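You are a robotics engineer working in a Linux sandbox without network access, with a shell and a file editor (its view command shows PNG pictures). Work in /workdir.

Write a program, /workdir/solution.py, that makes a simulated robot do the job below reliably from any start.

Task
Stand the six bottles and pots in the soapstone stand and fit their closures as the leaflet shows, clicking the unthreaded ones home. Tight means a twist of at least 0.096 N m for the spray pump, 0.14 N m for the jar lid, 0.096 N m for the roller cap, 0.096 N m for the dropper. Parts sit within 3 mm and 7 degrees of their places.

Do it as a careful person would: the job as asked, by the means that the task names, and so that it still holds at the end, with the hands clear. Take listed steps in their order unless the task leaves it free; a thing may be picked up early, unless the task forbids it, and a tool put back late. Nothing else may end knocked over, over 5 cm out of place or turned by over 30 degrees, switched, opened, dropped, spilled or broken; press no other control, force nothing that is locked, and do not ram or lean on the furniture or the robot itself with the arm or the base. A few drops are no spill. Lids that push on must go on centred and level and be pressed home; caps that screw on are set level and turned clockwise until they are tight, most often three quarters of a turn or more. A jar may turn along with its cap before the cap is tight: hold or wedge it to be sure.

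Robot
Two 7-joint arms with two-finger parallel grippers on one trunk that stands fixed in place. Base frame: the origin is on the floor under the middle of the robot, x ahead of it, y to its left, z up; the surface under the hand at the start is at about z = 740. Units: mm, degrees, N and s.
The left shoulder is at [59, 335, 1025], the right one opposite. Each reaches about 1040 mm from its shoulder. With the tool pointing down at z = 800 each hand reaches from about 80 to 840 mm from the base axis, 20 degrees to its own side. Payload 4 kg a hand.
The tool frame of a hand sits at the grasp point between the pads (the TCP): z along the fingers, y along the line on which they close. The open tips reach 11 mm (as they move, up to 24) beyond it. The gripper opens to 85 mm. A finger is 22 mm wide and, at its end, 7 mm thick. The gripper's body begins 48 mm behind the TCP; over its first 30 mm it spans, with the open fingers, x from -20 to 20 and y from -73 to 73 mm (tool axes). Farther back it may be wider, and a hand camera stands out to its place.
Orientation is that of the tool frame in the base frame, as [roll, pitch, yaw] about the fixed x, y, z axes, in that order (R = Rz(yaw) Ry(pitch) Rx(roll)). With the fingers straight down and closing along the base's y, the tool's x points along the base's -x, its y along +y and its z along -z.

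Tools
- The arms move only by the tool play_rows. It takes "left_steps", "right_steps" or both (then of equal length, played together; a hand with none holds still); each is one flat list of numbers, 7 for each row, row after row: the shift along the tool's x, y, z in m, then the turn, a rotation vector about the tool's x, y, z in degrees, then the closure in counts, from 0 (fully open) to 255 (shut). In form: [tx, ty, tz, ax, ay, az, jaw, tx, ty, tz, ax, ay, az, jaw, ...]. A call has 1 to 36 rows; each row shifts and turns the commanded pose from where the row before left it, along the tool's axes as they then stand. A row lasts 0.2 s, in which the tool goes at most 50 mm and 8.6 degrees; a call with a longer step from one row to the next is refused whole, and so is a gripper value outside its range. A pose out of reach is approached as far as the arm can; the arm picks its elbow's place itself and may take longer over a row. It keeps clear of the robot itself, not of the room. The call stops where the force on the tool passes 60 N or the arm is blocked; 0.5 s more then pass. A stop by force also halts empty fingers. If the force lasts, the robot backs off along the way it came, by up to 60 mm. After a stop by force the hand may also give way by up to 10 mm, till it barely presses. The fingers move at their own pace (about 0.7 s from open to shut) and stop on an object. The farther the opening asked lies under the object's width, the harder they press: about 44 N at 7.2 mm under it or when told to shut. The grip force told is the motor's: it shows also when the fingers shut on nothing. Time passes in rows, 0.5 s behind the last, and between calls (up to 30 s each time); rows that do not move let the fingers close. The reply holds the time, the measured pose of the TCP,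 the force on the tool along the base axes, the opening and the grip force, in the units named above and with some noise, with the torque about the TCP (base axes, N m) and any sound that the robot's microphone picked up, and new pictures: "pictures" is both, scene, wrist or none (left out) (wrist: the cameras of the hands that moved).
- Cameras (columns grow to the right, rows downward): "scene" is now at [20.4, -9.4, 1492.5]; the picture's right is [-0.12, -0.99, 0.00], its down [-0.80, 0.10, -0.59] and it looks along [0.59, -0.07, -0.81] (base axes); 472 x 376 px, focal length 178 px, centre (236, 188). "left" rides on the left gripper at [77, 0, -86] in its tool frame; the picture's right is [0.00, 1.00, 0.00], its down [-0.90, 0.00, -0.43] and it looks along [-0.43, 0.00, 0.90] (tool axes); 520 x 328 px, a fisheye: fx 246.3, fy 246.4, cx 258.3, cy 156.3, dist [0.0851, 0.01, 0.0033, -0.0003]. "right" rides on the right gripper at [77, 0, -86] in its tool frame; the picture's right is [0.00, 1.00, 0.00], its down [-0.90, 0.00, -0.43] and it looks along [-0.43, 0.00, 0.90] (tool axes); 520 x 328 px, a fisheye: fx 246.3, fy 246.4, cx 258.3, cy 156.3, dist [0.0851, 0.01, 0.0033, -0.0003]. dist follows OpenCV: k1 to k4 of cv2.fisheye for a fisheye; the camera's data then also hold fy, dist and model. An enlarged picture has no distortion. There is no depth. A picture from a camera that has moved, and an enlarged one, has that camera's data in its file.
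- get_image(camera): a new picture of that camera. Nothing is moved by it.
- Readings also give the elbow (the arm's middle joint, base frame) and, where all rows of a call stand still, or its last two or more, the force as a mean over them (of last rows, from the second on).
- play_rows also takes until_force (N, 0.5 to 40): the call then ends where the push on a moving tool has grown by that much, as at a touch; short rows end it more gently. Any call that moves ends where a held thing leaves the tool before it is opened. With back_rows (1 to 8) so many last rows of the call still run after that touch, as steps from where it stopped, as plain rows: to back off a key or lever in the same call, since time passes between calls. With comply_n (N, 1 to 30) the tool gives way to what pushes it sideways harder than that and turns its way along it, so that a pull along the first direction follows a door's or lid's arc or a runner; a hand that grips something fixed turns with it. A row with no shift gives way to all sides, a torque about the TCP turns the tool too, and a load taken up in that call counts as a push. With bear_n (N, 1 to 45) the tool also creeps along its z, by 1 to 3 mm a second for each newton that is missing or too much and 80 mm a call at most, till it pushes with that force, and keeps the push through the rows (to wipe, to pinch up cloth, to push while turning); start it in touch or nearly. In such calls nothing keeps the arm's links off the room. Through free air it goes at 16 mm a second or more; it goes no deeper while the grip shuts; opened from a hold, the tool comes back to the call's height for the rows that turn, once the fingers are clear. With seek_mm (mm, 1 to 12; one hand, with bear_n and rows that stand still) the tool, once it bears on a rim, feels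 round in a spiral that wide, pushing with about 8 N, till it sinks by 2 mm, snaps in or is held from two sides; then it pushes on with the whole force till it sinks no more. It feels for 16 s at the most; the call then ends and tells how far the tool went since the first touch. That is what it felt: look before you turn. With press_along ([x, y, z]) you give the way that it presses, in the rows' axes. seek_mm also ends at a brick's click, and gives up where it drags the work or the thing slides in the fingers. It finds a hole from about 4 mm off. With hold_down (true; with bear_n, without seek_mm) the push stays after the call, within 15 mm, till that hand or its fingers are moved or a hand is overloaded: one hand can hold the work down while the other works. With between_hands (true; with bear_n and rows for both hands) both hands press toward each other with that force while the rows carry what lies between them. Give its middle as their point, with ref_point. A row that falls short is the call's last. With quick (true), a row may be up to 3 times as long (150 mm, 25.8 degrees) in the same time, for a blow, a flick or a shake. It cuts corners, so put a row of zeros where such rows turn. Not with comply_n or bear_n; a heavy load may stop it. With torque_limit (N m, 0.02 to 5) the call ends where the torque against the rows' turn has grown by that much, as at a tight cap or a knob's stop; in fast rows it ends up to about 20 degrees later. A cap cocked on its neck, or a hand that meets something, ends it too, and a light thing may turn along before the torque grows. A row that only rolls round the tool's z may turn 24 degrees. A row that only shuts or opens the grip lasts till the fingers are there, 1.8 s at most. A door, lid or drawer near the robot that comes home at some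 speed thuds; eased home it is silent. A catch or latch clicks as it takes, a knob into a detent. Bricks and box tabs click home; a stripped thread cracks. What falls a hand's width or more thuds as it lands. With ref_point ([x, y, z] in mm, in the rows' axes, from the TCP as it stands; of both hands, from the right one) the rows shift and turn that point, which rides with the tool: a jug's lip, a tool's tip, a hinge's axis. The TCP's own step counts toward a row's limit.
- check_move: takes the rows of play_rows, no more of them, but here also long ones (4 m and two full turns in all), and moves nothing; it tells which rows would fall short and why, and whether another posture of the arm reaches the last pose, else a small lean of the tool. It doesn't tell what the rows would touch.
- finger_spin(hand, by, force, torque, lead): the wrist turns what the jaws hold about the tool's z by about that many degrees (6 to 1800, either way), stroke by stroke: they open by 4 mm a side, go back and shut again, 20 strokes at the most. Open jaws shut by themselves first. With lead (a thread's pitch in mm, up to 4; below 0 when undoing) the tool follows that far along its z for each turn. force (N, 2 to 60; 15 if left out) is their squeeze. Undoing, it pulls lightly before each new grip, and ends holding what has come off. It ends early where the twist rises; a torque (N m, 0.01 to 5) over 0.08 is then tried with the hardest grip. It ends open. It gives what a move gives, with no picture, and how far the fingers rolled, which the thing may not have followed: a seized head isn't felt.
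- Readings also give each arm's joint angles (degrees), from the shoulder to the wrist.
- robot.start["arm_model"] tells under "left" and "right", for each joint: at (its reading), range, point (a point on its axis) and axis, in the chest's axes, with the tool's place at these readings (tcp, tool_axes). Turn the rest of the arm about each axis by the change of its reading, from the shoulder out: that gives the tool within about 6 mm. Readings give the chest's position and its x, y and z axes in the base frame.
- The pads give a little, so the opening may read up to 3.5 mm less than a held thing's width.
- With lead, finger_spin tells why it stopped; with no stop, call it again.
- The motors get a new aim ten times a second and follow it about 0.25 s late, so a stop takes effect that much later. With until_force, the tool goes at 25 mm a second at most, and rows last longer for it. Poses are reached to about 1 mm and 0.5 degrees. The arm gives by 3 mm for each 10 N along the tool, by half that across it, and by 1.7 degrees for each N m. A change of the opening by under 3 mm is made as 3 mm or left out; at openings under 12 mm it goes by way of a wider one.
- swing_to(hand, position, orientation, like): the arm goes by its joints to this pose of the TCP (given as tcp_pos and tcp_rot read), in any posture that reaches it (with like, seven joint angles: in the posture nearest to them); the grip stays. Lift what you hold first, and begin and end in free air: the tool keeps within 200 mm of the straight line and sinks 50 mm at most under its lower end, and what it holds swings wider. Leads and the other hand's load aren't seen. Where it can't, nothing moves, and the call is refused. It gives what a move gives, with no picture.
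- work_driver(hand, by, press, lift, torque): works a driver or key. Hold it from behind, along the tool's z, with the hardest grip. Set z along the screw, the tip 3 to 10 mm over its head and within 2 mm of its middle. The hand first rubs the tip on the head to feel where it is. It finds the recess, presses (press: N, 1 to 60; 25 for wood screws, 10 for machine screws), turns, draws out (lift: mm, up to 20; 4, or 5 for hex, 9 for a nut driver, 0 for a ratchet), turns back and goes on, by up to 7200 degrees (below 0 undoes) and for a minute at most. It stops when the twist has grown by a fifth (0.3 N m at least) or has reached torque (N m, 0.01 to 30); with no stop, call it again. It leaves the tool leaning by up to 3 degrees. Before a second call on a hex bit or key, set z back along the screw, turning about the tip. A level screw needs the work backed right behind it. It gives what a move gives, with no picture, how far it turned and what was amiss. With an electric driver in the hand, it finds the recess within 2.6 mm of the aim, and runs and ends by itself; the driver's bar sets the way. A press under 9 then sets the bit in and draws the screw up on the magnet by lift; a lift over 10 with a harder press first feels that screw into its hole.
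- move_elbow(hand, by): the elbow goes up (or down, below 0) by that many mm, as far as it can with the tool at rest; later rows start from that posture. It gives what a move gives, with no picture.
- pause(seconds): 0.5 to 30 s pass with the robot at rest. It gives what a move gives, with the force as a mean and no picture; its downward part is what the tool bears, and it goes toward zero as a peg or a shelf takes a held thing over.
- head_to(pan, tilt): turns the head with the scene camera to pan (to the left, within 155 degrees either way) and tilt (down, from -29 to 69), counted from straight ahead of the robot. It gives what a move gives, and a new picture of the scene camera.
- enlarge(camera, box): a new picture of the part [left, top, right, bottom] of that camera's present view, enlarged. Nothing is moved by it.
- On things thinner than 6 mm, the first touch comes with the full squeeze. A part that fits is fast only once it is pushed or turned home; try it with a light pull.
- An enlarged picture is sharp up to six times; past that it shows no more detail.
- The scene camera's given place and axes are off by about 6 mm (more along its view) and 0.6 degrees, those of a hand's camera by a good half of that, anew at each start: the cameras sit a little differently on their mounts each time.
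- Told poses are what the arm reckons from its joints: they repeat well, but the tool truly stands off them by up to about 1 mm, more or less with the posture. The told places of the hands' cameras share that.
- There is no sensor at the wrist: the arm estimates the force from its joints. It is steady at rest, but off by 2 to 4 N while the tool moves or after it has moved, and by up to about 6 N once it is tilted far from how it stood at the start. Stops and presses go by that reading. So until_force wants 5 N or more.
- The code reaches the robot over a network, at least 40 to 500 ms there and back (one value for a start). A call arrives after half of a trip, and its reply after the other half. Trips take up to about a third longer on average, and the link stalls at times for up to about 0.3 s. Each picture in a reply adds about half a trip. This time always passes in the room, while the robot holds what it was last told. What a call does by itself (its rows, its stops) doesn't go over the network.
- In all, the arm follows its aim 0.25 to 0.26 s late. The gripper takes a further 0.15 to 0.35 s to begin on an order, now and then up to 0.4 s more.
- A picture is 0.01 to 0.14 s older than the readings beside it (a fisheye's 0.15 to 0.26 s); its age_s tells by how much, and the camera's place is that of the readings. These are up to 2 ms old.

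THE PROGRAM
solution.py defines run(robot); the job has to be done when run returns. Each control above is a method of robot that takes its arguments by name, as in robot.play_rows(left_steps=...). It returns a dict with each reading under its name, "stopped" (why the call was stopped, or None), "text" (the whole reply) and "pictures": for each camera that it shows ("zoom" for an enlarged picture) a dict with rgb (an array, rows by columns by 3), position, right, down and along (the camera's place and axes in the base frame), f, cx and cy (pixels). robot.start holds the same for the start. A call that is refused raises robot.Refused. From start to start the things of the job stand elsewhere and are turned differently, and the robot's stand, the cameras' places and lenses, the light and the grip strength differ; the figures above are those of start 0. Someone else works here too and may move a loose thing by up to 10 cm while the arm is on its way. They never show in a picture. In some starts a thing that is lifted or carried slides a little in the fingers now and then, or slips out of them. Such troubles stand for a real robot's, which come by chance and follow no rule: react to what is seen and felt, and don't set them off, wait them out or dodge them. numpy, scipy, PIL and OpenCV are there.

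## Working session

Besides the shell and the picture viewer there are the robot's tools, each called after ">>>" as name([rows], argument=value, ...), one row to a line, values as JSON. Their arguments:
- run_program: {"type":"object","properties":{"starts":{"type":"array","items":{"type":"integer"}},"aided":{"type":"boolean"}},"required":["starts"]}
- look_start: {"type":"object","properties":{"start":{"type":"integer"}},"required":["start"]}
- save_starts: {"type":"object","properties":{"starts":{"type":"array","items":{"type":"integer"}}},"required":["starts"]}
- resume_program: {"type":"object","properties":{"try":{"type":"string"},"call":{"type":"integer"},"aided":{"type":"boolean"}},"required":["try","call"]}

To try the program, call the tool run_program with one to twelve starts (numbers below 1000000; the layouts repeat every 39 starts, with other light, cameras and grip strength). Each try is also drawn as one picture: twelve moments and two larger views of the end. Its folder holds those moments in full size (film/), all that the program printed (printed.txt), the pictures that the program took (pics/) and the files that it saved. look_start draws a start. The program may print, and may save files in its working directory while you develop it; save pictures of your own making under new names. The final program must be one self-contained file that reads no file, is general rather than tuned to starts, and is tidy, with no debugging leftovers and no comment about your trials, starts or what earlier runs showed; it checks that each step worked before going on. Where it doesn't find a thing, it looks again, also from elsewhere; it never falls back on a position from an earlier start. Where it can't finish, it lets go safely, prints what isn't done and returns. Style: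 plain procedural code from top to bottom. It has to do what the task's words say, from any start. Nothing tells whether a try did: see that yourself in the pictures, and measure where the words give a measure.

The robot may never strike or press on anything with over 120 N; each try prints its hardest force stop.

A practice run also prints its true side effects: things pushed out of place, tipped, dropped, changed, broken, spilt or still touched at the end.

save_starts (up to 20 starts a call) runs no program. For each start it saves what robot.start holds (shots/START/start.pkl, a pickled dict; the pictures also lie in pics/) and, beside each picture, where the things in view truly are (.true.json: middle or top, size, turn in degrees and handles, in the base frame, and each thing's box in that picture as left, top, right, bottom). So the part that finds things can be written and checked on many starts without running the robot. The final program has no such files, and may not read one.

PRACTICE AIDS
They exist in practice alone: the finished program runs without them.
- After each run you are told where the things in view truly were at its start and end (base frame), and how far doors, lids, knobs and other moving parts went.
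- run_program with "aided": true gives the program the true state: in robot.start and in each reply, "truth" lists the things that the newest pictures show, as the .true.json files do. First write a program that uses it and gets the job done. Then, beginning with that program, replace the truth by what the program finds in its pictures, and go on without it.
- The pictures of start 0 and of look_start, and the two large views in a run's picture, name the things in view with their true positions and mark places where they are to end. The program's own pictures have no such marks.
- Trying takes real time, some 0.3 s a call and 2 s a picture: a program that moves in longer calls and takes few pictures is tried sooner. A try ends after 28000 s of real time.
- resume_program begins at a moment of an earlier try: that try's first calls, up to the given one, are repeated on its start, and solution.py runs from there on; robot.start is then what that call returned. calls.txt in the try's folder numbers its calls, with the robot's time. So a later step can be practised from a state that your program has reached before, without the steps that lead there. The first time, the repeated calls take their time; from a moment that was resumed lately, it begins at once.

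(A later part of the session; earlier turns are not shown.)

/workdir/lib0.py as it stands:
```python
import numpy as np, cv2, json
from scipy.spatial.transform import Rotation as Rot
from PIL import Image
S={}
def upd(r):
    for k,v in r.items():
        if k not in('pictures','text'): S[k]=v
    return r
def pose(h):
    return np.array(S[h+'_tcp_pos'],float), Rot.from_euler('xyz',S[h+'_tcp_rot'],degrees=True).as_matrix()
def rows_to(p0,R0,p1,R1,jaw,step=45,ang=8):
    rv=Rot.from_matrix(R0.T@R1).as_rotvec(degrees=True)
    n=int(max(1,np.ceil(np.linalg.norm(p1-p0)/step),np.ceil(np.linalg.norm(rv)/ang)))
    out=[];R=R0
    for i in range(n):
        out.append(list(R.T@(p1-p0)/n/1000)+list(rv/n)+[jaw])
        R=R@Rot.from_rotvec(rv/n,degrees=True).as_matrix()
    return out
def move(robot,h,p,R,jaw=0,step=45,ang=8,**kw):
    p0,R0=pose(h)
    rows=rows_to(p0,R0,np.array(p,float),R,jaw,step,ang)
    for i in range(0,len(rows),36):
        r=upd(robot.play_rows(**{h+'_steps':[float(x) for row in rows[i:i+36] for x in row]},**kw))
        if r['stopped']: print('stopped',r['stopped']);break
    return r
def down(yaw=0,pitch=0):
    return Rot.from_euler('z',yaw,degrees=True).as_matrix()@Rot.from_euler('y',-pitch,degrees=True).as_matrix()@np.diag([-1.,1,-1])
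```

View /tmp/a.png

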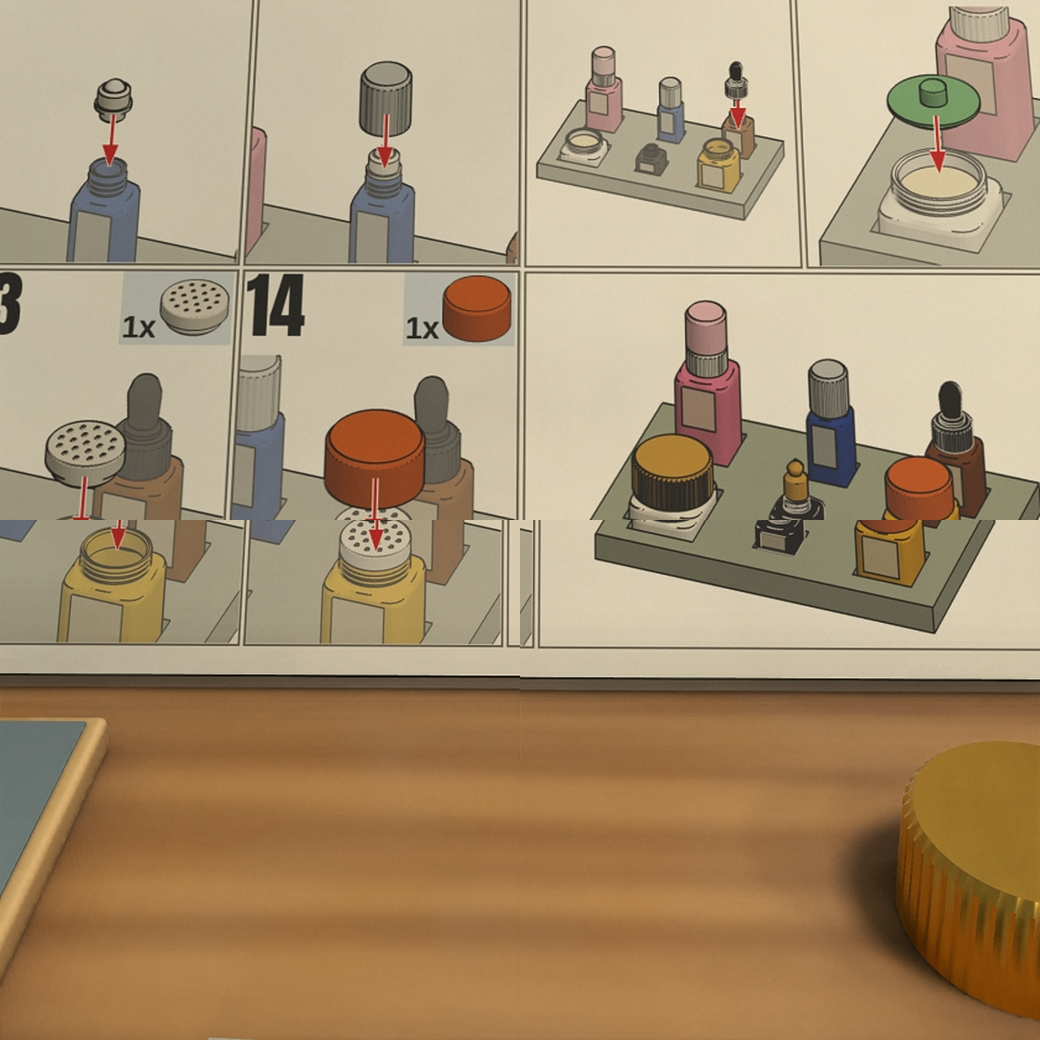

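View /tmp/b.png

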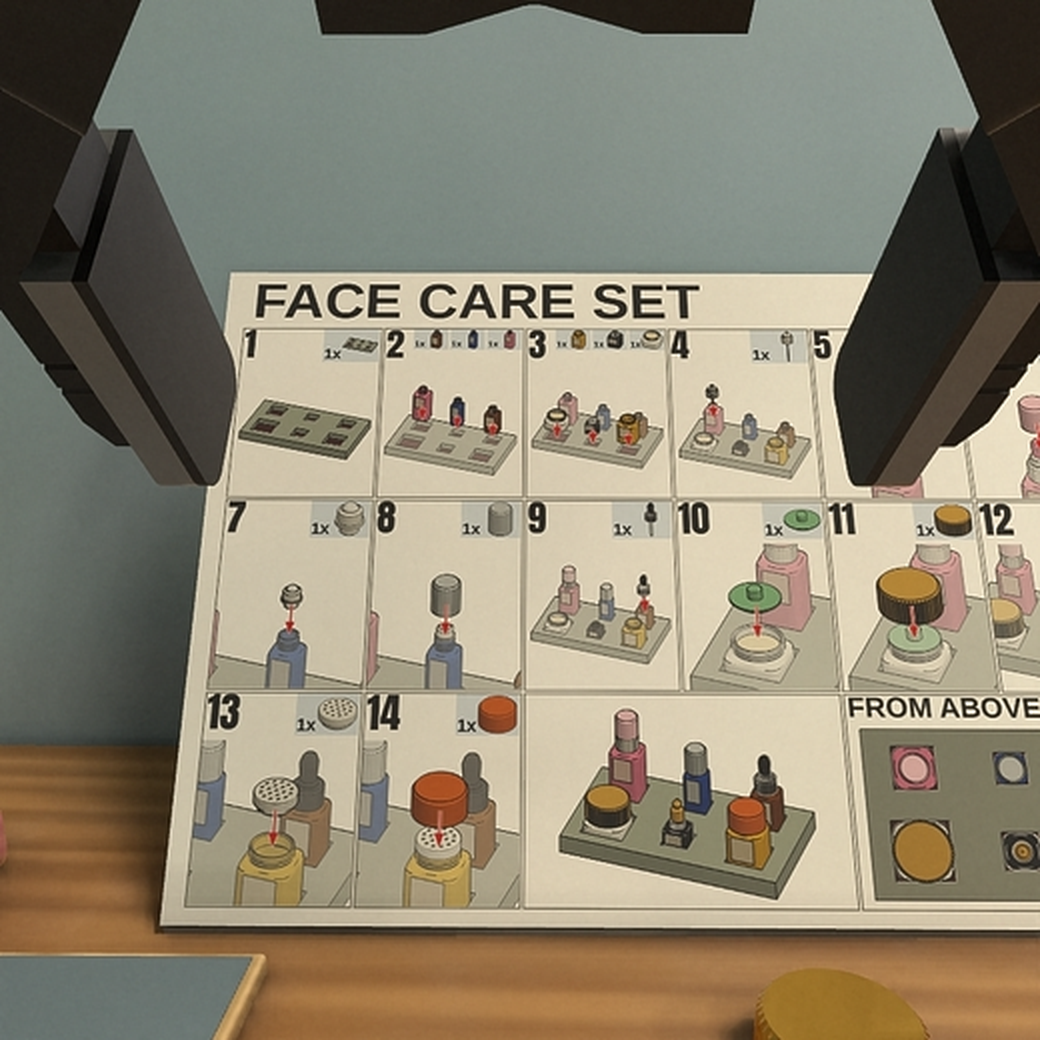

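View /tmp/c.png

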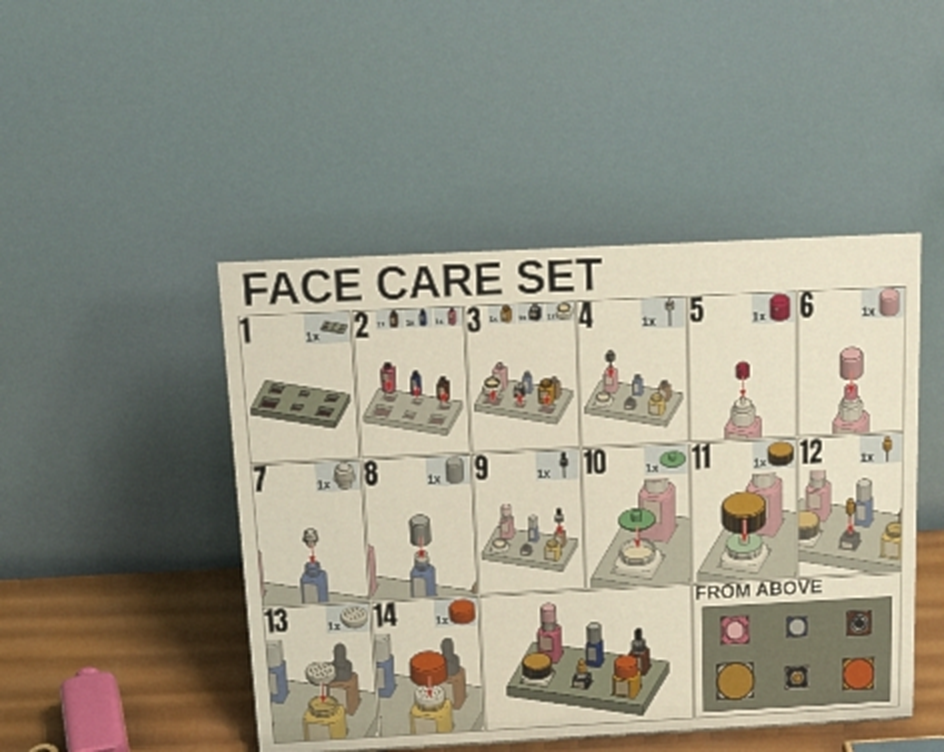

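```bash
cd /workdir; cat > tab.py <<'EOF'
import json,glob,collections
T=collections.defaultdict(dict)
for s in range(40):
    for f in glob.glob(f'shots/{s}/pics/*.true.json'):
        for t in json.load(open(f))['things']:
            T[t['name']][s]=t
for n,d in T.items():
    print('==',n,len(d),next(iter(d.values()))['size'], set(k for t in d.values() for k in t))
    print('  '+' | '.join(f"{s}:{int(t['centre'][0])},{int(t['centre'][1])},{int(t['centre'][2])} t{t['tilt']} y{int(t['yaw'])}" for s,t in sorted(d.items())))
EOF
python3 tab.py
```

```text
== soapstone stand 40 [250.0, 140.0, 23.0] {'foot_top_z', 'tilt', 'centre', 'name', 'size', 'box', 'yaw'}
  0:531,-63,751 t0 y-3 | 1:589,-124,751 t0 y-91 | 2:543,-121,751 t0 y154 | 3:659,-111,751 t0 y75 | 4:580,-101,751 t0 y-89 | 5:579,-122,751 t0 y17 | 6:651,-124,751 t0 y177 | 7:577,-106,751 t0 y-88 | 8:522,-134,751 t0 y18 | 9:557,-79,751 t0 y-24 | 10:643,-63,751 t0 y20 | 11:518,-144,751 t0 y-159 | 12:576,-136,751 t0 y178 | 13:531,-105,751 t0 y105 | 14:593,-129,751 t0 y-91 | 15:522,-101,751 t0 y162 | 16:513,-128,751 t0 y-15 | 17:579,-103,751 t0 y-88 | 18:626,-108,751 t0 y-90 | 19:671,-120,751 t0 y-103 | 20:669,-109,751 t0 y-3 | 21:586,-80,751 t0 y-149 | 22:514,-68,751 t0 y6 | 23:577,-13,751 t0 y124 | 24:572,-2,751 t0 y171 | 25:622,-105,751 t0 y93 | 26:549,-91,751 t0 y89 | 27:566,-111,751 t0 y50 | 28:617,-106,751 t0 y-17 | 29:567,-118,751 t0 y-97 | 30:584,-67,751 t0 y41 | 31:524,-114,751 t0 y1 | 32:683,-12,751 t0 y-90 | 33:625,-56,751 t0 y-98 | 34:574,-95,751 t0 y-8 | 35:546,-89,751 t0 y163 | 36:574,-35,751 t0 y-172 | 37:579,-117,751 t0 y33 | 38:633,-62,751 t0 y-90 | 39:531,-63,751 t0 y-3
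== rose water bottle 40 [36.0, 36.0, 86.0] {'foot_top_z', 'tilt', 'centre', 'name', 'size', 'box', 'yaw'}
  0:810,201,758 t90 y101 | 1:819,130,760 t88 y72 | 2:713,283,793 t0 y-90 | 3:677,214,793 t0 y9 | 4:816,201,758 t90 y84 | 5:597,158,793 t0 y140 | 6:864,270,758 t90 y92 | 7:827,275,758 t90 y11 | 8:737,287,793 t0 y-108 | 9:732,347,793 t0 y35 | 10:714,352,793 t0 y86 | 11:711,314,793 t0 y79 | 12:685,238,793 t0 y178 | 13:696,186,793 t0 y-139 | 14:729,262,793 t0 y-46 | 15:676,305,793 t0 y-33 | 16:672,145,793 t0 y109 | 17:743,292,793 t0 y-15 | 18:671,385,758 t90 y-171 | 19:690,306,793 t0 y-67 | 20:692,329,793 t0 y-77 | 21:716,233,793 t0 y11 | 22:758,238,793 t0 y88 | 23:772,274,793 t0 y119 | 24:618,210,793 t0 y151 | 25:821,276,758 t90 y11 | 26:756,301,793 t0 y44 | 27:780,252,793 t0 y-29 | 28:579,436,758 t90 y-77 | 29:647,264,793 t0 y-54 | 30:711,365,793 t0 y-47 | 31:743,140,793 t0 y19 | 32:696,306,793 t0 y-109 | 33:755,425,758 t90 y-167 | 34:804,190,758 t90 y17 | 35:754,179,793 t0 y-160 | 36:806,383,793 t0 y112 | 37:741,281,793 t0 y-155 | 38:878,160,761 t91 y73 | 39:810,201,758 t90 y101
== roller bottle 40 [26.0, 26.0, 72.0] {'foot_top_z', 'tilt', 'centre', 'name', 'size', 'box', 'yaw'}
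  0:411,208,753 t90 y146 | 1:441,295,776 t0 y134 | 2:439,299,776 t0 y175 | 3:476,232,786 t0 y-163 | 4:432,318,776 t0 y-19 | 5:475,285,786 t0 y180 | 6:492,386,776 t0 y-64 | 7:420,175,776 t0 y-1 | 8:540,259,786 t0 y-162 | 9:565,156,786 t0 y-111 | 10:463,216,753 t90 y90 | 11:446,270,776 t0 y120 | 12:434,158,776 t0 y-54 | 13:432,256,776 t0 y93 | 14:490,318,786 t0 y-35 | 15:441,229,776 t0 y-22 | 16:442,190,776 t0 y-95 | 17:439,270,776 t0 y-14 | 18:475,105,753 t90 y95 | 19:487,298,786 t0 y54 | 20:481,270,776 t0 y109 | 21:518,361,786 t0 y-128 | 22:476,113,786 t0 y101 | 23:595,256,786 t0 y-31 | 24:407,380,753 t90 y108 | 25:436,312,776 t0 y100 | 26:526,253,786 t0 y8 | 27:485,235,776 t0 y133 | 28:415,173,776 t0 y-118 | 29:485,82,786 t0 y-25 | 30:472,232,776 t0 y145 | 31:498,382,753 t90 y-127 | 32:570,345,786 t0 y-124 | 33:475,302,753 t90 y73 | 34:554,370,753 t90 y-64 | 35:473,163,786 t0 y-39 | 36:485,388,776 t0 y110 | 37:440,180,776 t0 y77 | 38:488,333,776 t0 y72 | 39:411,208,753 t90 y146
== almond oil bottle 40 [32.0, 32.0, 68.0] {'foot_top_z', 'tilt', 'centre', 'name', 'size', 'box', 'yaw'}
  0:736,-512,784 t0 y-90 | 1:695,-530,784 t0 y150 | 2:665,-543,784 t0 y-172 | 3:590,-613,756 t90 y-99 | 4:599,-604,756 t90 y-100 | 5:688,-445,784 t0 y-137 | 6:738,-497,784 t0 y-155 | 7:593,-455,784 t0 y76 | 8:564,-530,784 t0 y-89 | 9:698,-426,784 t0 y8 | 10:782,-462,784 t0 y-147 | 11:728,-594,756 t90 y86 | 12:603,-530,784 t0 y88 | 13:818,-494,756 t90 y-2 | 14:555,-476,784 t0 y179 | 15:575,-479,784 t0 y-26 | 16:804,-586,756 t90 y-94 | 17:565,-447,784 t0 y114 | 18:685,-450,784 t0 y165 | 19:754,-450,784 t0 y-107 | 20:710,-421,784 t0 y147 | 21:638,-482,784 t0 y175 | 22:769,-603,756 t90 y137 | 23:672,-440,784 t0 y-62 | 24:555,-236,784 t0 y43 | 25:808,-532,756 t90 y173 | 26:670,-511,784 t0 y-82 | 27:688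,-524,784 t0 y38 | 28:665,-404,784 t0 y-123 | 29:744,-525,784 t0 y66 | 30:631,-400,784 t0 y-67 | 31:665,-456,784 t0 y51 | 32:843,-437,784 t0 y-3 | 33:613,-397,784 t0 y92 | 34:563,-508,784 t0 y-86 | 35:659,-601,756 t90 y87 | 36:625,-430,784 t0 y32 | 37:663,-500,784 t0 y-78 | 38:699,-393,784 t0 y124 | 39:736,-512,784 t0 y-90
== cream jar 40 [48.0, 48.0, 34.0] {'foot_top_z', 'tilt', 'centre', 'name', 'size', 'box', 'yaw'}
  0:586,332,766 t21 y-44 | 1:578,296,767 t0 y115 | 2:631,296,767 t0 y151 | 3:592,335,765 t20 y-116 | 4:603,194,767 t0 y138 | 5:567,305,767 t0 y126 | 6:695,388,764 t17 y153 | 7:600,310,767 t0 y31 | 8:610,325,767 t0 y77 | 9:663,328,767 t0 y-90 | 10:647,339,767 t0 y16 | 11:558,113,767 t0 y27 | 12:573,232,767 t0 y-172 | 13:647,335,765 t20 y-154 | 14:586,294,767 t0 y-125 | 15:639,190,767 t0 y1 | 16:708,261,767 t0 y156 | 17:769,206,765 t23 y-18 | 18:674,251,767 t0 y86 | 19:597,246,767 t0 y179 | 20:708,163,767 t0 y74 | 21:787,208,767 t0 y-44 | 22:606,117,767 t0 y-133 | 23:660,434,765 t20 y50 | 24:555,277,767 t0 y92 | 25:718,338,764 t16 y49 | 26:601,265,767 t0 y-151 | 27:651,314,767 t0 y114 | 28:553,301,767 t0 y-113 | 29:575,270,767 t0 y-135 | 30:635,331,767 t0 y92 | 31:618,285,767 t0 y-117 | 32:687,388,767 t0 y-124 | 33:608,385,765 t23 y6 | 34:674,328,765 t24 y88 | 35:569,207,767 t0 y-71 | 36:633,396,767 t0 y-124 | 37:626,306,767 t0 y39 | 38:691,364,767 t0 y17 | 39:586,332,766 t21 y-44
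== kohl pot 40 [30.0, 30.0, 40.0] {'foot_top_z', 'tilt', 'centre', 'name', 'size', 'box', 'yaw'}
  0:653,-353,770 t0 y-108 | 1:784,-377,763 t22 y-31 | 2:702,-374,770 t0 y-91 | 3:599,-336,770 t0 y-147 | 4:761,-408,770 t0 y-91 | 5:721,-357,770 t0 y75 | 6:644,-316,770 t0 y-11 | 7:651,-354,770 t0 y75 | 8:602,-348,770 t0 y127 | 9:661,-293,770 t0 y-177 | 10:706,-359,770 t0 y-66 | 11:733,-372,770 t0 y-5 | 12:693,-353,770 t0 y81 | 13:596,-404,770 t0 y0 | 14:616,-343,770 t0 y-45 | 15:645,-432,770 t0 y174 | 16:659,-422,770 t0 y21 | 17:632,-413,770 t0 y46 | 18:691,-359,770 t0 y-33 | 19:646,-433,770 t0 y-16 | 20:765,-320,770 t0 y65 | 21:724,-338,770 t0 y-84 | 22:581,-396,770 t0 y-29 | 23:627,-313,770 t0 y-140 | 24:705,-235,770 t0 y74 | 25:578,-338,770 t0 y104 | 26:684,-373,770 t0 y-153 | 27:847,-363,755 t90 y-63 | 28:791,-305,755 t90 y-168 | 29:630,-426,770 t0 y3 | 30:776,-302,770 t0 y6 | 31:706,-340,770 t0 y86 | 32:682,-236,770 t0 y-89 | 33:832,-313,755 t90 y-177 | 34:665,-378,770 t0 y36 | 35:798,-385,755 t90 y75 | 36:700,-283,770 t0 y142 | 37:595,-344,770 t0 y-42 | 38:795,-344,770 t0 y96 | 39:653,-353,770 t0 y-108
== powder shaker 40 [42.0, 42.0, 62.0] {'foot_top_z', 'tilt', 'centre', 'name', 'size', 'box', 'yaw'}
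  0:497,-544,781 t0 y42 | 1:487,-586,769 t71 y146 | 2:512,-421,781 t0 y110 | 3:517,-472,781 t0 y-138 | 4:438,-417,771 t0 y32 | 5:421,-436,771 t0 y-150 | 6:615,-554,766 t82 y-166 | 7:480,-541,781 t0 y-12 | 8:483,-584,775 t45 y80 | 9:542,-489,781 t0 y121 | 10:527,-416,781 t0 y99 | 11:411,-418,761 t90 y0 | 12:504,-507,781 t0 y-64 | 13:507,-440,781 t0 y-4 | 14:436,-413,771 t0 y-91 | 15:510,-540,781 t0 y79 | 16:484,-520,781 t0 y-40 | 17:415,-438,771 t0 y-118 | 18:570,-462,781 t0 y-18 | 19:547,-370,781 t0 y132 | 20:596,-268,781 t0 y36 | 21:531,-400,781 t0 y43 | 22:470,-505,781 t0 y87 | 23:481,-314,771 t0 y-126 | 24:471,-396,781 t0 y-53 | 25:482,-522,781 t0 y-164 | 26:439,-433,775 t14 y13 | 27:586,-472,781 t0 y87 | 28:417,-401,771 t0 y157 | 29:495,-487,781 t0 y5 | 30:459,-514,761 t90 y-11 | 31:548,-370,781 t0 y118 | 32:624,-447,781 t0 y-89 | 33:542,-425,781 t0 y45 | 34:435,-502,771 t0 y-78 | 35:548,-323,781 t0 y-23 | 36:490,-324,771 t0 y-102 | 37:490,-592,770 t68 y-108 | 38:585,-473,781 t0 y84 | 39:497,-544,781 t0 y42
== inner disc 40 [41.0, 41.0, 14.0] {'foot_top_z', 'tilt', 'centre', 'name', 'size', 'box', 'yaw'}
  0:630,140,757 t0 y76 | 1:655,169,757 t0 y-167 | 2:643,141,757 t0 y48 | 3:730,130,757 t0 y-170 | 4:685,202,757 t0 y-10 | 5:658,334,754 t27 y-91 | 6:612,336,757 t0 y-153 | 7:570,235,757 t0 y136 | 8:707,117,757 t0 y68 | 9:670,207,757 t0 y-54 | 10:630,263,757 t0 y-123 | 11:581,279,757 t0 y139 | 12:697,332,754 t32 y-54 | 13:608,206,757 t0 y-156 | 14:605,192,757 t0 y-117 | 15:766,286,755 t37 y-64 | 16:767,144,755 t33 y-124 | 17:681,321,757 t0 y17 | 18:684,177,757 t0 y-13 | 19:768,187,754 t32 y-77 | 20:677,265,757 t0 y6 | 21:614,260,757 t0 y53 | 22:590,192,757 t0 y165 | 23:712,354,757 t0 y-23 | 24:728,252,757 t0 y78 | 25:747,156,757 t0 y149 | 26:598,176,757 t0 y146 | 27:717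,130,757 t0 y154 | 28:714,325,757 t0 y119 | 29:635,163,757 t0 y134 | 30:705,252,757 t0 y122 | 31:604,206,757 t0 y-64 | 32:758,271,757 t0 y110 | 33:653,263,757 t0 y11 | 34:648,188,757 t0 y124 | 35:643,185,757 t0 y140 | 36:711,223,757 t0 y75 | 37:590,175,757 t0 y19 | 38:606,217,757 t0 y-25 | 39:630,140,757 t0 y76
== spray pump 40 [26.0, 26.0, 94.0] {'foot_top_z', 'tilt', 'centre', 'name', 'size', 'box', 'yaw'}
  0:658,337,752 t89 y-75 | 1:700,277,762 t89 y-103 | 2:554,229,762 t89 y-126 | 3:558,251,762 t89 y-69 | 4:765,268,762 t89 y-57 | 5:689,234,762 t89 y175 | 6:611,269,762 t89 y-82 | 7:701,286,762 t89 y-15 | 8:757,204,762 t89 y-62 | 9:607,290,762 t89 y53 | 10:814,311,762 t89 y3 | 11:685,259,762 t89 y-1 | 12:763,333,752 t89 y-86 | 13:766,310,752 t89 y139 | 14:717,205,800 t0 y-90 | 15:571,218,762 t89 y104 | 16:573,367,753 t90 y103 | 17:753,140,762 t89 y-16 | 18:732,120,762 t89 y-68 | 19:580,321,762 t89 y39 | 20:610,264,762 t89 y-144 | 21:729,292,762 t89 y101 | 22:650,250,762 t89 y1 | 23:814,383,762 t89 y46 | 24:675,312,762 t89 y135 | 25:693,226,762 t89 y85 | 26:566,389,753 t90 y-92 | 27:674,239,762 t89 y124 | 28:641,233,762 t89 y159 | 29:766,273,762 t89 y23 | 30:809,207,752 t89 y159 | 31:741,234,762 t89 y-68 | 32:832,219,763 t90 y18 | 33:807,193,769 t124 y12 | 34:627,248,762 t89 y-78 | 35:561,130,762 t89 y120 | 36:734,281,762 t89 y-169 | 37:673,156,762 t89 y-29 | 38:724,216,762 t89 y-41 | 39:658,338,752 t89 y-75
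== spray nozzle 40 [15.0, 15.0, 14.0] {'foot_top_z', 'tilt', 'centre', 'name', 'size', 'box', 'yaw'}
  0:557,127,757 t0 y-4 | 1:555,157,757 t0 y-104 | 2:757,157,757 t0 y37 | 3:743,229,757 t0 y-85 | 4:591,361,747 t180 y-64 | 5:631,236,757 t0 y-177 | 6:788,219,757 t0 y-73 | 7:740,181,757 t0 y-55 | 8:665,214,757 t0 y58 | 9:617,221,757 t0 y157 | 10:601,209,757 t0 y165 | 11:772,141,747 t0 y-71 | 12:775,167,747 t0 y-98 | 13:748,187,757 t0 y17 | 14:679,166,757 t0 y-54 | 15:674,255,757 t0 y-53 | 16:747,342,747 t90 y179 | 17:648,224,757 t0 y92 | 18:603,306,757 t0 y166 | 19:710,182,757 t0 y32 | 20:827,194,747 t90 y90 | 21:809,364,757 t14 y-132 | 22:696,308,757 t0 y-56 | 23:640,362,757 t0 y-123 | 24:670,415,757 t0 y68 | 25:608,315,757 t0 y132 | 26:678,141,757 t0 y-164 | 27:798,181,757 t0 y-51 | 28:552,160,757 t0 y162 | 29:739,363,747 t180 y-138 | 30:602,161,757 t0 y-134 | 31:674,117,757 t0 y-99 | 32:651,303,757 t0 y167 | 33:725,402,747 t180 y50 | 34:599,170,757 t0 y-94 | 35:743,125,757 t0 y-62 | 36:774,227,757 t0 y-128 | 37:685,338,747 t0 y53 | 38:799,282,757 t0 y-174 | 39:557,127,757 t0 y-4
== spray cap 39 [26.0, 26.0, 26.0] {'foot_top_z', 'tilt', 'centre', 'name', 'size', 'box', 'yaw'}
  0:567,75,763 t0 y165 | 1:716,-80,753 t0 y8 | 2:682,66,763 t0 y163 | 3:676,85,763 t0 y1 | 4:707,-8,753 t0 y39 | 5:678,33,753 t0 y-142 | 6:701,136,763 t0 y135 | 7:693,-189,753 t0 y136 | 8:696,-152,753 t0 y-71 | 9:769,70,753 t90 y173 | 10:631,94,753 t90 y-2 | 11:629,86,763 t0 y125 | 12:753,-41,753 t0 y90 | 14:698,26,753 t90 y-2 | 15:727,-45,753 t0 y100 | 16:607,65,763 t0 y-174 | 17:693,-196,753 t0 y-175 | 18:738,34,753 t0 y156 | 19:706,35,753 t90 y0 | 20:785,140,763 t0 y-122 | 21:779,-23,753 t0 y-54 | 22:686,-161,753 t0 y151 | 23:716,200,763 t0 y-115 | 24:563,165,763 t0 y70 | 25:744,-24,753 t0 y88 |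 26:590,107,763 t0 y-101 | 27:766,-120,753 t0 y-86 | 28:624,70,753 t89 y-95 | 29:673,95,763 t0 y-144 | 30:706,157,763 t0 y34 | 31:731,-78,753 t0 y150 | 32:701,177,763 t0 y100 | 33:797,129,763 t0 y-1 | 34:738,-6,753 t0 y-176 | 35:555,77,763 t0 y19 | 36:730,134,753 t0 y3 | 37:753,84,763 t0 y-54 | 38:765,-140,753 t0 y-112 | 39:567,75,763 t0 y165
== jar lid 40 [50.0, 50.0, 24.0] {'foot_top_z', 'tilt', 'centre', 'name', 'size', 'box', 'yaw'}
  0:711,-145,752 t0 y129 | 1:709,71,762 t0 y122 | 2:615,59,762 t0 y-148 | 3:613,100,762 t0 y-90 | 4:650,104,762 t0 y-176 | 5:590,71,762 t0 y149 | 6:773,49,752 t0 y176 | 7:587,85,762 t0 y163 | 8:728,-34,752 t0 y22 | 9:761,23,752 t0 y-36 | 10:783,124,762 t2 y-80 | 11:715,-68,752 t0 y-100 | 12:600,70,762 t0 y42 | 13:594,108,762 t0 y66 | 14:736,-136,752 t0 y175 | 15:739,-170,752 t0 y116 | 16:727,-21,752 t0 y84 | 17:705,-98,752 t0 y-108 | 18:761,-36,752 t0 y-12 | 19:613,100,762 t0 y-90 | 20:762,60,752 t0 y-162 | 21:736,126,762 t0 y-2 | 22:712,-61,752 t0 y55 | 23:748,116,752 t0 y-104 | 24:702,128,757 t12 y178 | 25:594,108,762 t0 y-154 | 26:691,-23,752 t0 y23 | 27:788,59,762 t1 y93 | 28:737,53,752 t0 y-127 | 29:700,-84,752 t0 y-69 | 30:771,31,752 t0 y-70 | 31:603,70,762 t0 y-131 | 32:797,100,752 t0 y-167 | 33:627,147,762 t0 y90 | 34:571,82,762 t0 y56 | 35:737,-35,752 t0 y-162 | 36:781,28,752 t0 y-114 | 37:649,86,762 t0 y-170 | 38:743,-41,752 t0 y-83 | 39:711,-145,752 t0 y129
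== roller ball insert 40 [17.0, 17.0, 21.0] {'foot_top_z', 'tilt', 'centre', 'name', 'size', 'box', 'yaw'}
  0:474,271,758 t99 y-108 | 1:508,300,758 t99 y15 | 2:441,157,748 t99 y105 | 3:547,177,758 t99 y63 | 4:435,262,748 t99 y-64 | 5:431,86,748 t99 y-106 | 6:485,240,748 t99 y-141 | 7:510,141,758 t99 y-121 | 8:423,216,748 t99 y-37 | 9:495,206,748 t99 y-58 | 10:557,195,758 t99 y42 | 11:435,89,748 t99 y156 | 12:418,223,748 t99 y-33 | 13:537,226,758 t99 y-59 | 14:440,226,748 t99 y-35 | 15:516,355,748 t99 y72 | 16:514,340,749 t65 y145 | 17:508,341,748 t99 y147 | 18:445,182,748 t99 y-77 | 19:539,159,758 t99 y92 | 20:489,194,748 t99 y-51 | 21:474,316,748 t99 y145 | 22:450,219,748 t99 y33 | 23:498,395,748 t99 y142 | 24:441,267,748 t99 y140 | 25:441,177,748 t99 y-163 | 26:427,146,748 t99 y57 | 27:592,220,758 t99 y47 | 28:422,202,748 t99 y-28 | 29:526,172,758 t99 y83 | 30:493,323,748 t99 y-2 | 31:495,133,758 t99 y74 | 32:618,194,758 t99 y115 | 33:479,370,748 t99 y164 | 34:419,315,748 t99 y65 | 35:502,80,758 t99 y-100 | 36:473,318,748 t99 y-96 | 37:500,145,758 t99 y-112 | 38:531,236,758 t99 y32 | 39:474,271,758 t99 y-108
== roller cap 40 [24.0, 24.0, 30.0] {'foot_top_z', 'tilt', 'centre', 'name', 'size', 'box', 'yaw'}
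  0:472,102,762 t90 y174 | 1:366,213,752 t90 y176 | 2:420,94,752 t90 y-157 | 3:547,101,762 t90 y21 | 4:420,193,752 t90 y176 | 5:411,129,752 t90 y157 | 6:559,211,762 t90 y95 | 7:468,116,762 t90 y-15 | 8:515,323,762 t90 y178 | 9:494,339,752 t90 y70 | 10:557,352,762 t90 y161 | 11:425,157,752 t90 y161 | 12:523,142,762 t90 y5 | 13:503,315,762 t90 y38 | 14:441,99,752 t90 y103 | 15:474,275,762 t89 y-180 | 16:546,138,762 t90 y164 | 17:500,89,762 t90 y90 | 18:580,127,762 t90 y116 | 19:417,202,752 t90 y-152 | 20:527,399,755 t0 y92 | 21:471,244,752 t90 y85 | 22:434,307,755 t180 y-179 | 23:482,225,752 t90 y156 | 24:520,405,762 t90 y-103 | 25:503,286,762 t90 y-136 | 26:483,173,762 t90 y-48 | 27:488,188,752 t90 y-160 | 28:433,258,752 t90 y15 | 29:437,279,752 t90 y148 | 30:556,196,762 t90 y94 | 31:439,293,752 t90 y112 | 32:613,239,762 t90 y114 | 33:465,256,752 t90 y-164 | 34:464,203,762 t90 y63 | 35:486,357,752 t90 y89 | 36:537,214,762 t90 y-1 | 37:418,279,752 t90 y13 | 38:545,153,762 t90 y112 | 39:472,102,762 t90 y174
== dropper 40 [25.0, 25.0, 90.0] {'foot_top_z', 'tilt', 'centre', 'name', 'size', 'box', 'yaw'}
  0:607,-616,753 t90 y106 | 1:592,-537,763 t93 y-37 | 2:671,-487,762 t90 y-24 | 3:665,-510,763 t93 y162 | 4:683,-468,763 t93 y-63 | 5:693,-524,763 t93 y55 | 6:683,-504,761 t113 y-103 | 7:570,-505,763 t93 y87 | 8:587,-459,763 t93 y132 | 9:770,-502,762 t114 y-90 | 10:714,-430,763 t93 y-176 | 11:675,-501,762 t90 y0 | 12:806,-426,753 t92 y-161 | 13:634,-460,762 t90 y-147 | 14:695,-539,763 t93 y163 | 15:565,-397,763 t93 y-114 | 16:686,-472,762 t90 y120 | 17:649,-467,762 t90 y-35 | 18:761,-554,763 t93 y145 | 19:662,-493,762 t90 y-137 | 20:614,-356,762 t90 y-36 | 21:679,-396,763 t93 y-79 | 22:731,-441,762 t90 y-111 | 23:712,-372,762 t90 y-85 | 24:647,-421,763 t93 y-139 | 25:609,-586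,753 t90 y-135 | 26:574,-403,762 t90 y-106 | 27:781,-451,762 t90 y30 | 28:652,-516,753 t91 y41 | 29:566,-498,762 t90 y161 | 30:710,-402,763 t93 y-9 | 31:595,-480,763 t93 y170 | 32:664,-388,763 t93 y-47 | 33:757,-404,763 t93 y-174 | 34:615,-461,763 t92 y159 | 35:718,-544,762 t90 y-103 | 36:839,-335,752 t82 y-139 | 37:717,-498,762 t90 y-29 | 38:726,-474,763 t93 y-15 | 39:607,-616,753 t90 y106
== sifter 40 [34.0, 34.0, 14.0] {'foot_top_z', 'tilt', 'centre', 'name', 'size', 'box', 'yaw'}
  0:446,-478,747 t0 y-147 | 1:453,-483,752 t26 y83 | 2:414,-500,747 t0 y140 | 3:451,-513,751 t24 y-11 | 4:539,-417,757 t0 y-94 | 5:498,-530,757 t0 y33 | 6:505,-444,752 t29 y118 | 7:421,-441,747 t0 y146 | 8:545,-288,757 t0 y71 | 9:485,-386,747 t0 y97 | 10:506,-493,753 t31 y-105 | 11:432,-526,747 t0 y78 | 12:419,-507,747 t0 y142 | 13:431,-498,747 t0 y62 | 14:491,-417,757 t0 y5 | 15:456,-455,753 t33 y-99 | 16:424,-445,747 t0 y-39 | 17:535,-557,754 t53 y105 | 18:483,-478,747 t0 y28 | 19:419,-418,747 t0 y135 | 20:481,-448,747 t0 y109 | 21:464,-408,747 t0 y-4 | 22:459,-448,755 t54 y-177 | 23:528,-394,757 t0 y3 | 24:487,-464,751 t24 y62 | 25:550,-426,757 t0 y138 | 26:428,-535,747 t0 y78 | 27:520,-435,757 t0 y135 | 28:507,-441,757 t0 y-17 | 29:421,-458,747 t0 y-67 | 30:576,-488,757 t0 y-89 | 31:422,-477,747 t0 y43 | 32:544,-365,747 t0 y-75 | 33:477,-388,747 t0 y34 | 34:471,-415,757 t0 y-74 | 35:528,-428,757 t0 y96 | 36:598,-232,757 t0 y-49 | 37:405,-433,747 t0 y-142 | 38:469,-370,747 t0 y22 | 39:446,-478,747 t0 y-147
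== shaker cap 1 [42.0, 42.0, 22.0] {'foot_top_z', 'tilt', 'centre', 'name', 'size', 'box', 'yaw'}
  13:458,-370,759 t26 y156
```

```bash
cd /workdir; python3 -c "
from PIL import Image
im=Image.new('RGB',(472*4,376*3))
for i,s in enumerate([2,3,4,5,6,8,10,14,18,24,28,33]):
    im.paste(Image.open(f'shots/{s}/pics/000_scene.png'),(472*(i%4),376*(i//4)))
im.save('/tmp/a.png')
import pickle
for s in range(40):
    d=pickle.load(open(f'shots/{s}/start.pkl','rb'))
    p=d['pictures']
    print(s,d['left_tcp_pos'],d['right_tcp_pos'],d['head pan, tilt'],p['scene']['f'],p['left']['f'],p['right']['f'],d['chest position'],d['left_joint angles'][6],d['right_joint angles'][6])
"
```

```text
0 [477.2, 259.1, 1025.0] [444.7, -116.5, 1046.6] [-7.0, 53.6] 178.1 246.3 246.3 [0.2, 0.1, 1024.7] 161.5 140.4
1 [490.0, 235.0, 1056.8] [442.7, -124.0, 1087.3] [-11.2, 58.0] 236.0 246.3 246.3 [-0.1, -0.0, 1024.9] 153.8 142.1
2 [502.3, 207.7, 1026.9] [512.0, -183.4, 995.2] [-11.4, 53.8] 216.0 246.3 246.3 [0.1, 0.2, 1024.8] 151.0 142.2
3 [473.3, 266.9, 1060.1] [521.7, -152.3, 1008.1] [-10.4, 52.6] 218.4 246.3 246.3 [-0.1, 0.1, 1024.9] 153.9 143.7
4 [464.8, 281.9, 1083.8] [433.8, -152.7, 1090.8] [-10.5, 58.3] 243.3 246.3 246.3 [-0.1, 0.0, 1024.7] 167.5 141.9
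5 [486.7, 240.7, 986.0] [506.6, -197.8, 1016.9] [-10.1, 53.8] 177.8 246.3 246.3 [-0.0, -0.2, 1025.0] 155.3 142.5
6 [469.6, 273.0, 1050.9] [530.9, -117.7, 1027.9] [-7.6, 46.3] 201.2 246.3 246.3 [-0.1, -0.0, 1025.0] 141.8 141.9
7 [497.0, 220.1, 994.1] [515.1, -174.0, 1040.6] [-11.2, 50.7] 238.2 246.3 246.3 [0.0, -0.0, 1024.8] 153.2 143.7
8 [469.7, 273.9, 1081.4] [523.6, -144.3, 1014.8] [-10.3, 49.9] 194.8 246.3 246.3 [0.2, -0.1, 1025.0] 157.4 141.9
9 [474.1, 265.3, 1077.8] [449.5, -97.2, 1036.4] [-6.3, 52.3] 187.5 246.3 246.3 [0.1, 0.0, 1024.9] 165.2 138.7
10 [493.2, 228.1, 1062.7] [525.5, -138.8, 1017.0] [-6.7, 51.4] 240.7 246.3 246.3 [0.0, 0.1, 1024.7] 153.1 141.5
11 [439.3, 135.8, 1052.4] [500.0, -214.0, 996.8] [-12.3, 46.6] 233.5 246.3 246.3 [0.0, -0.0, 1024.7] 138.6 144.1
12 [497.7, 218.4, 1016.0] [441.9, -128.7, 1082.2] [-12.1, 53.4] 200.3 246.3 246.3 [0.0, -0.1, 1024.8] 155.3 143.8
13 [493.4, 228.0, 1062.2] [515.5, -171.8, 1038.0] [-9.1, 53.2] 182.2 246.3 246.3 [-0.1, -0.1, 1024.9] 150.5 143.3
14 [492.9, 228.8, 1026.8] [417.2, -193.8, 1072.9] [-7.3, 53.9] 188.9 246.3 246.3 [-0.1, 0.0, 1024.7] 154.9 146.6
15 [429.6, 164.4, 1071.1] [439.2, -135.7, 1051.5] [-7.2, 57.6] 216.5 246.3 246.3 [0.0, 0.0, 1024.9] 144.5 141.0
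16 [416.0, 195.5, 1073.3] [515.7, -172.7, 1011.3] [-4.4, 47.6] 229.0 246.3 246.3 [-0.2, 0.1, 1024.8] 154.4 143.5
17 [476.8, 260.4, 1032.2] [443.5, -120.8, 1082.9] [-9.0, 53.8] 185.3 246.3 246.3 [0.1, 0.0, 1024.9] 155.3 142.1
18 [505.8, 200.2, 1038.4] [488.5, -239.4, 1015.8] [-8.4, 47.6] 201.9 246.3 246.3 [0.0, -0.1, 1024.9] 150.3 142.8
19 [416.1, 195.7, 1075.8] [513.7, -176.6, 1013.4] [-11.1, 48.0] 202.0 246.3 246.3 [-0.1, 0.1, 1024.8] 153.8 142.2
20 [536.1, 293.3, 989.4] [442.8, -122.5, 1075.8] [2.0, 61.6] 207.8 246.3 246.3 [0.0, 0.1, 1024.9] 151.2 142.6
21 [475.2, 263.7, 1052.6] [422.7, -180.8, 1063.7] [-5.5, 52.8] 214.3 246.3 246.3 [-0.0, -0.1, 1024.8] 160.6 141.3
22 [483.4, 247.5, 1073.9] [523.3, -145.0, 1006.6] [-12.3, 55.2] 242.3 246.3 246.3 [0.1, -0.1, 1024.7] 152.1 141.4
23 [454.2, 298.7, 1042.3] [375.9, -21.0, 1034.2] [1.1, 50.2] 225.0 246.3 246.3 [-0.0, -0.0, 1024.8] 164.1 135.1
24 [519.2, 287.4, 996.5] [439.7, -134.5, 1072.1] [-1.6, 53.8] 230.4 246.3 246.3 [-0.1, -0.1, 1024.7] 150.2 141.3
25 [496.2, 221.5, 1019.6] [426.9, -170.3, 1092.5] [-14.1, 52.5] 208.4 246.3 246.3 [0.3, -0.0, 1024.7] 154.1 144.5
26 [464.1, 282.7, 1028.3] [525.7, -134.5, 995.3] [-7.9, 54.2] 176.4 246.3 246.3 [0.0, -0.1, 1024.8] 159.9 140.2
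27 [429.3, 165.0, 1085.8] [428.8, -166.1, 1064.6] [-6.0, 50.4] 216.1 246.3 246.3 [-0.0, 0.2, 1024.8] 146.2 143.5
28 [507.1, 195.3, 1038.6] [509.7, -187.7, 1030.2] [-2.8, 57.0] 217.0 246.3 246.3 [0.0, -0.1, 1024.7] 142.9 143.8
29 [492.9, 228.2, 1001.5] [511.4, -183.5, 1037.8] [-7.6, 52.5] 229.3 246.3 246.3 [0.2, -0.1, 1024.9] 153.9 144.2
30 [488.1, 239.4, 1025.1] [509.4, -189.3, 1022.5] [-8.6, 51.6] 193.6 246.3 246.3 [0.2, 0.0, 1024.8] 136.0 143.9
31 [502.8, 205.6, 1000.0] [493.2, -228.0, 997.5] [-6.5, 52.9] 219.8 246.3 246.3 [-0.0, -0.1, 1024.9] 141.8 143.3
32 [468.8, 275.0, 1048.7] [511.7, -183.1, 1034.6] [2.8, 48.5] 181.9 246.3 246.3 [0.1, -0.0, 1024.9] 148.7 143.6
33 [486.5, 241.9, 987.5] [528.4, -125.9, 1008.3] [-1.3, 50.3] 241.8 246.3 246.3 [0.0, 0.0, 1024.7] 131.5 142.0
34 [409.8, 208.5, 1088.7] [511.5, -183.8, 987.4] [-9.5, 54.8] 197.4 246.3 246.3 [0.3, 0.1, 1024.9] 142.4 141.4
35 [438.2, 139.1, 1093.1] [513.9, -177.2, 1016.5] [-6.7, 52.6] 225.7 246.3 246.3 [0.1, -0.0, 1024.8] 145.8 142.4
36 [457.9, 292.4, 1070.4] [450.0, -92.1, 1054.2] [-1.1, 50.5] 224.9 246.3 246.3 [-0.1, 0.0, 1024.8] 151.8 142.4
37 [481.9, 251.2, 1002.6] [433.9, -150.8, 1088.9] [-12.1, 52.6] 242.9 246.3 246.3 [0.0, 0.1, 1024.8] 160.4 142.6
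38 [415.7, 196.6, 1084.5] [520.8, -155.7, 1014.9] [-3.6, 49.9] 195.2 246.3 246.3 [-0.1, 0.1, 1024.8] 151.4 144.3
39 [509.0, 354.5, 1037.6] [521.9, -151.5, 1026.5] [-9.6, 60.2] 215.3 246.3 246.3 [0.0, 0.0, 1024.8] -153.0 143.1
```

View /tmp/a.png

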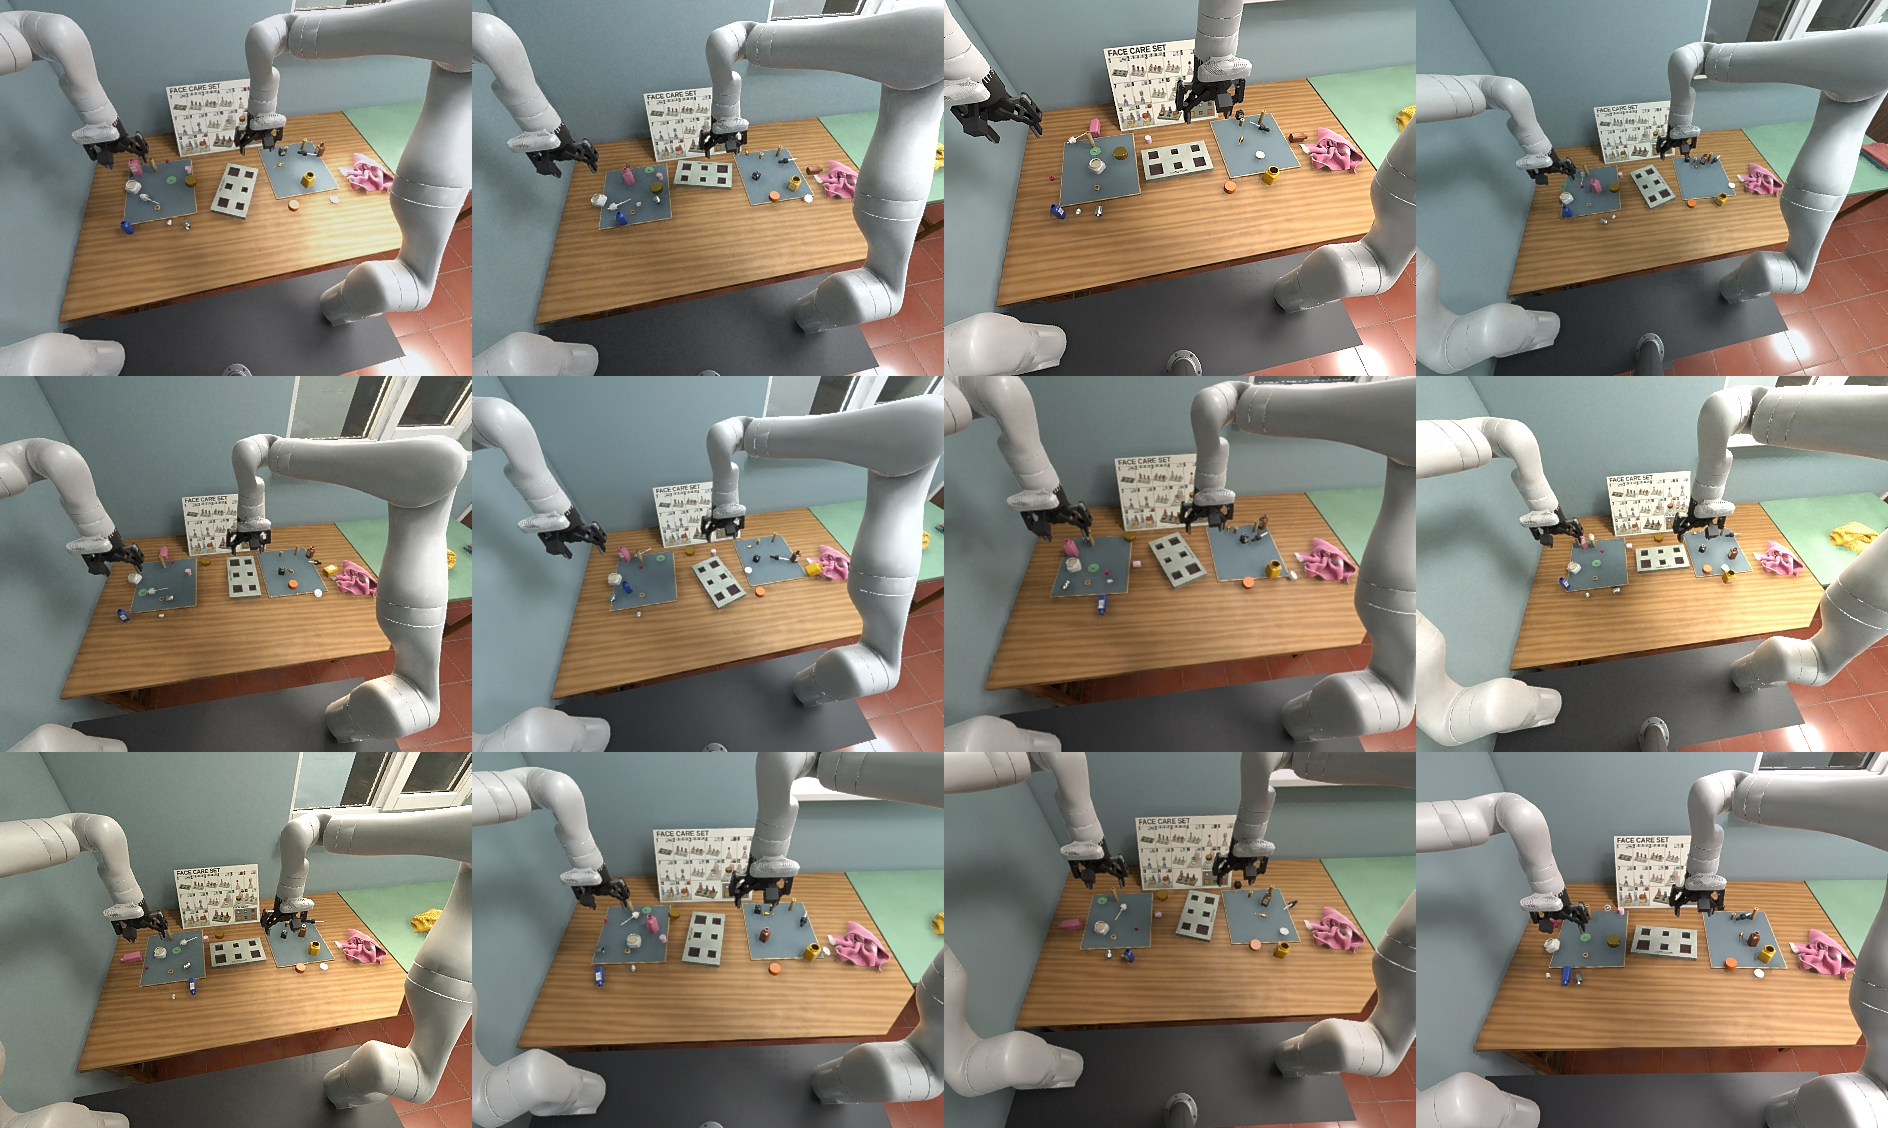

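```bash
cd /workdir; cat >> lib0.py <<'EOF'
CAM=np.array([77.,0,-86])
def look_pose(target,dist,yaw,tilt):
    """tool pose whose camera looks at target; yaw 0: camera on robot's side; tilt 0: camera straight down"""
    R=down(yaw,tilt-25.45)
    along=R@np.array([-0.4297,0,0.903])
    c=np.array(target,float)-dist*along
    return c-R@CAM,R
def rpy(R): return [float(x) for x in Rot.from_matrix(R).as_euler('xyz',degrees=True)]
def swing(robot,h,p,R,like=None):
    kw={} if like is None else {'like':[float(x) for x in like]}
    return upd(robot.swing_to(hand=h,position=[float(x) for x in p],orientation=rpy(R),**kw))
def zoom(robot,h,half,c=(258,156)):
    return upd(robot.enlarge(camera=h,box=[c[0]-half,c[1]-half,c[0]+half,c[1]+half]))
EOF
cat lib0.py > solution.py; cat >> solution.py <<'EOF'
import time
def run(robot):
    upd(robot.start)
    print(robot.start['truth'])
    move(robot,'right',[450,-300,1050],down())
    for h,tg in [('left',[720,250,750]),('left',[520,230,750]),('right',[700,-430,750]),('right',[520,-430,750]),('right',[530,-63,750])]:
        if h=='right' and tg[0]==700: move(robot,'left',[450,300,1050],down())
        p,R=look_pose(tg,300,-20 if h=='right' else 20,10)
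        t=time.time()
        r=move(robot,h,p,R)
        print(time.time()-t,S[h+'_joint angles'])
        r=zoom(robot,h,120,(258,125))
        print(time.time()-t,r.get('truth'))
EOF
```

```text
(no output)
```

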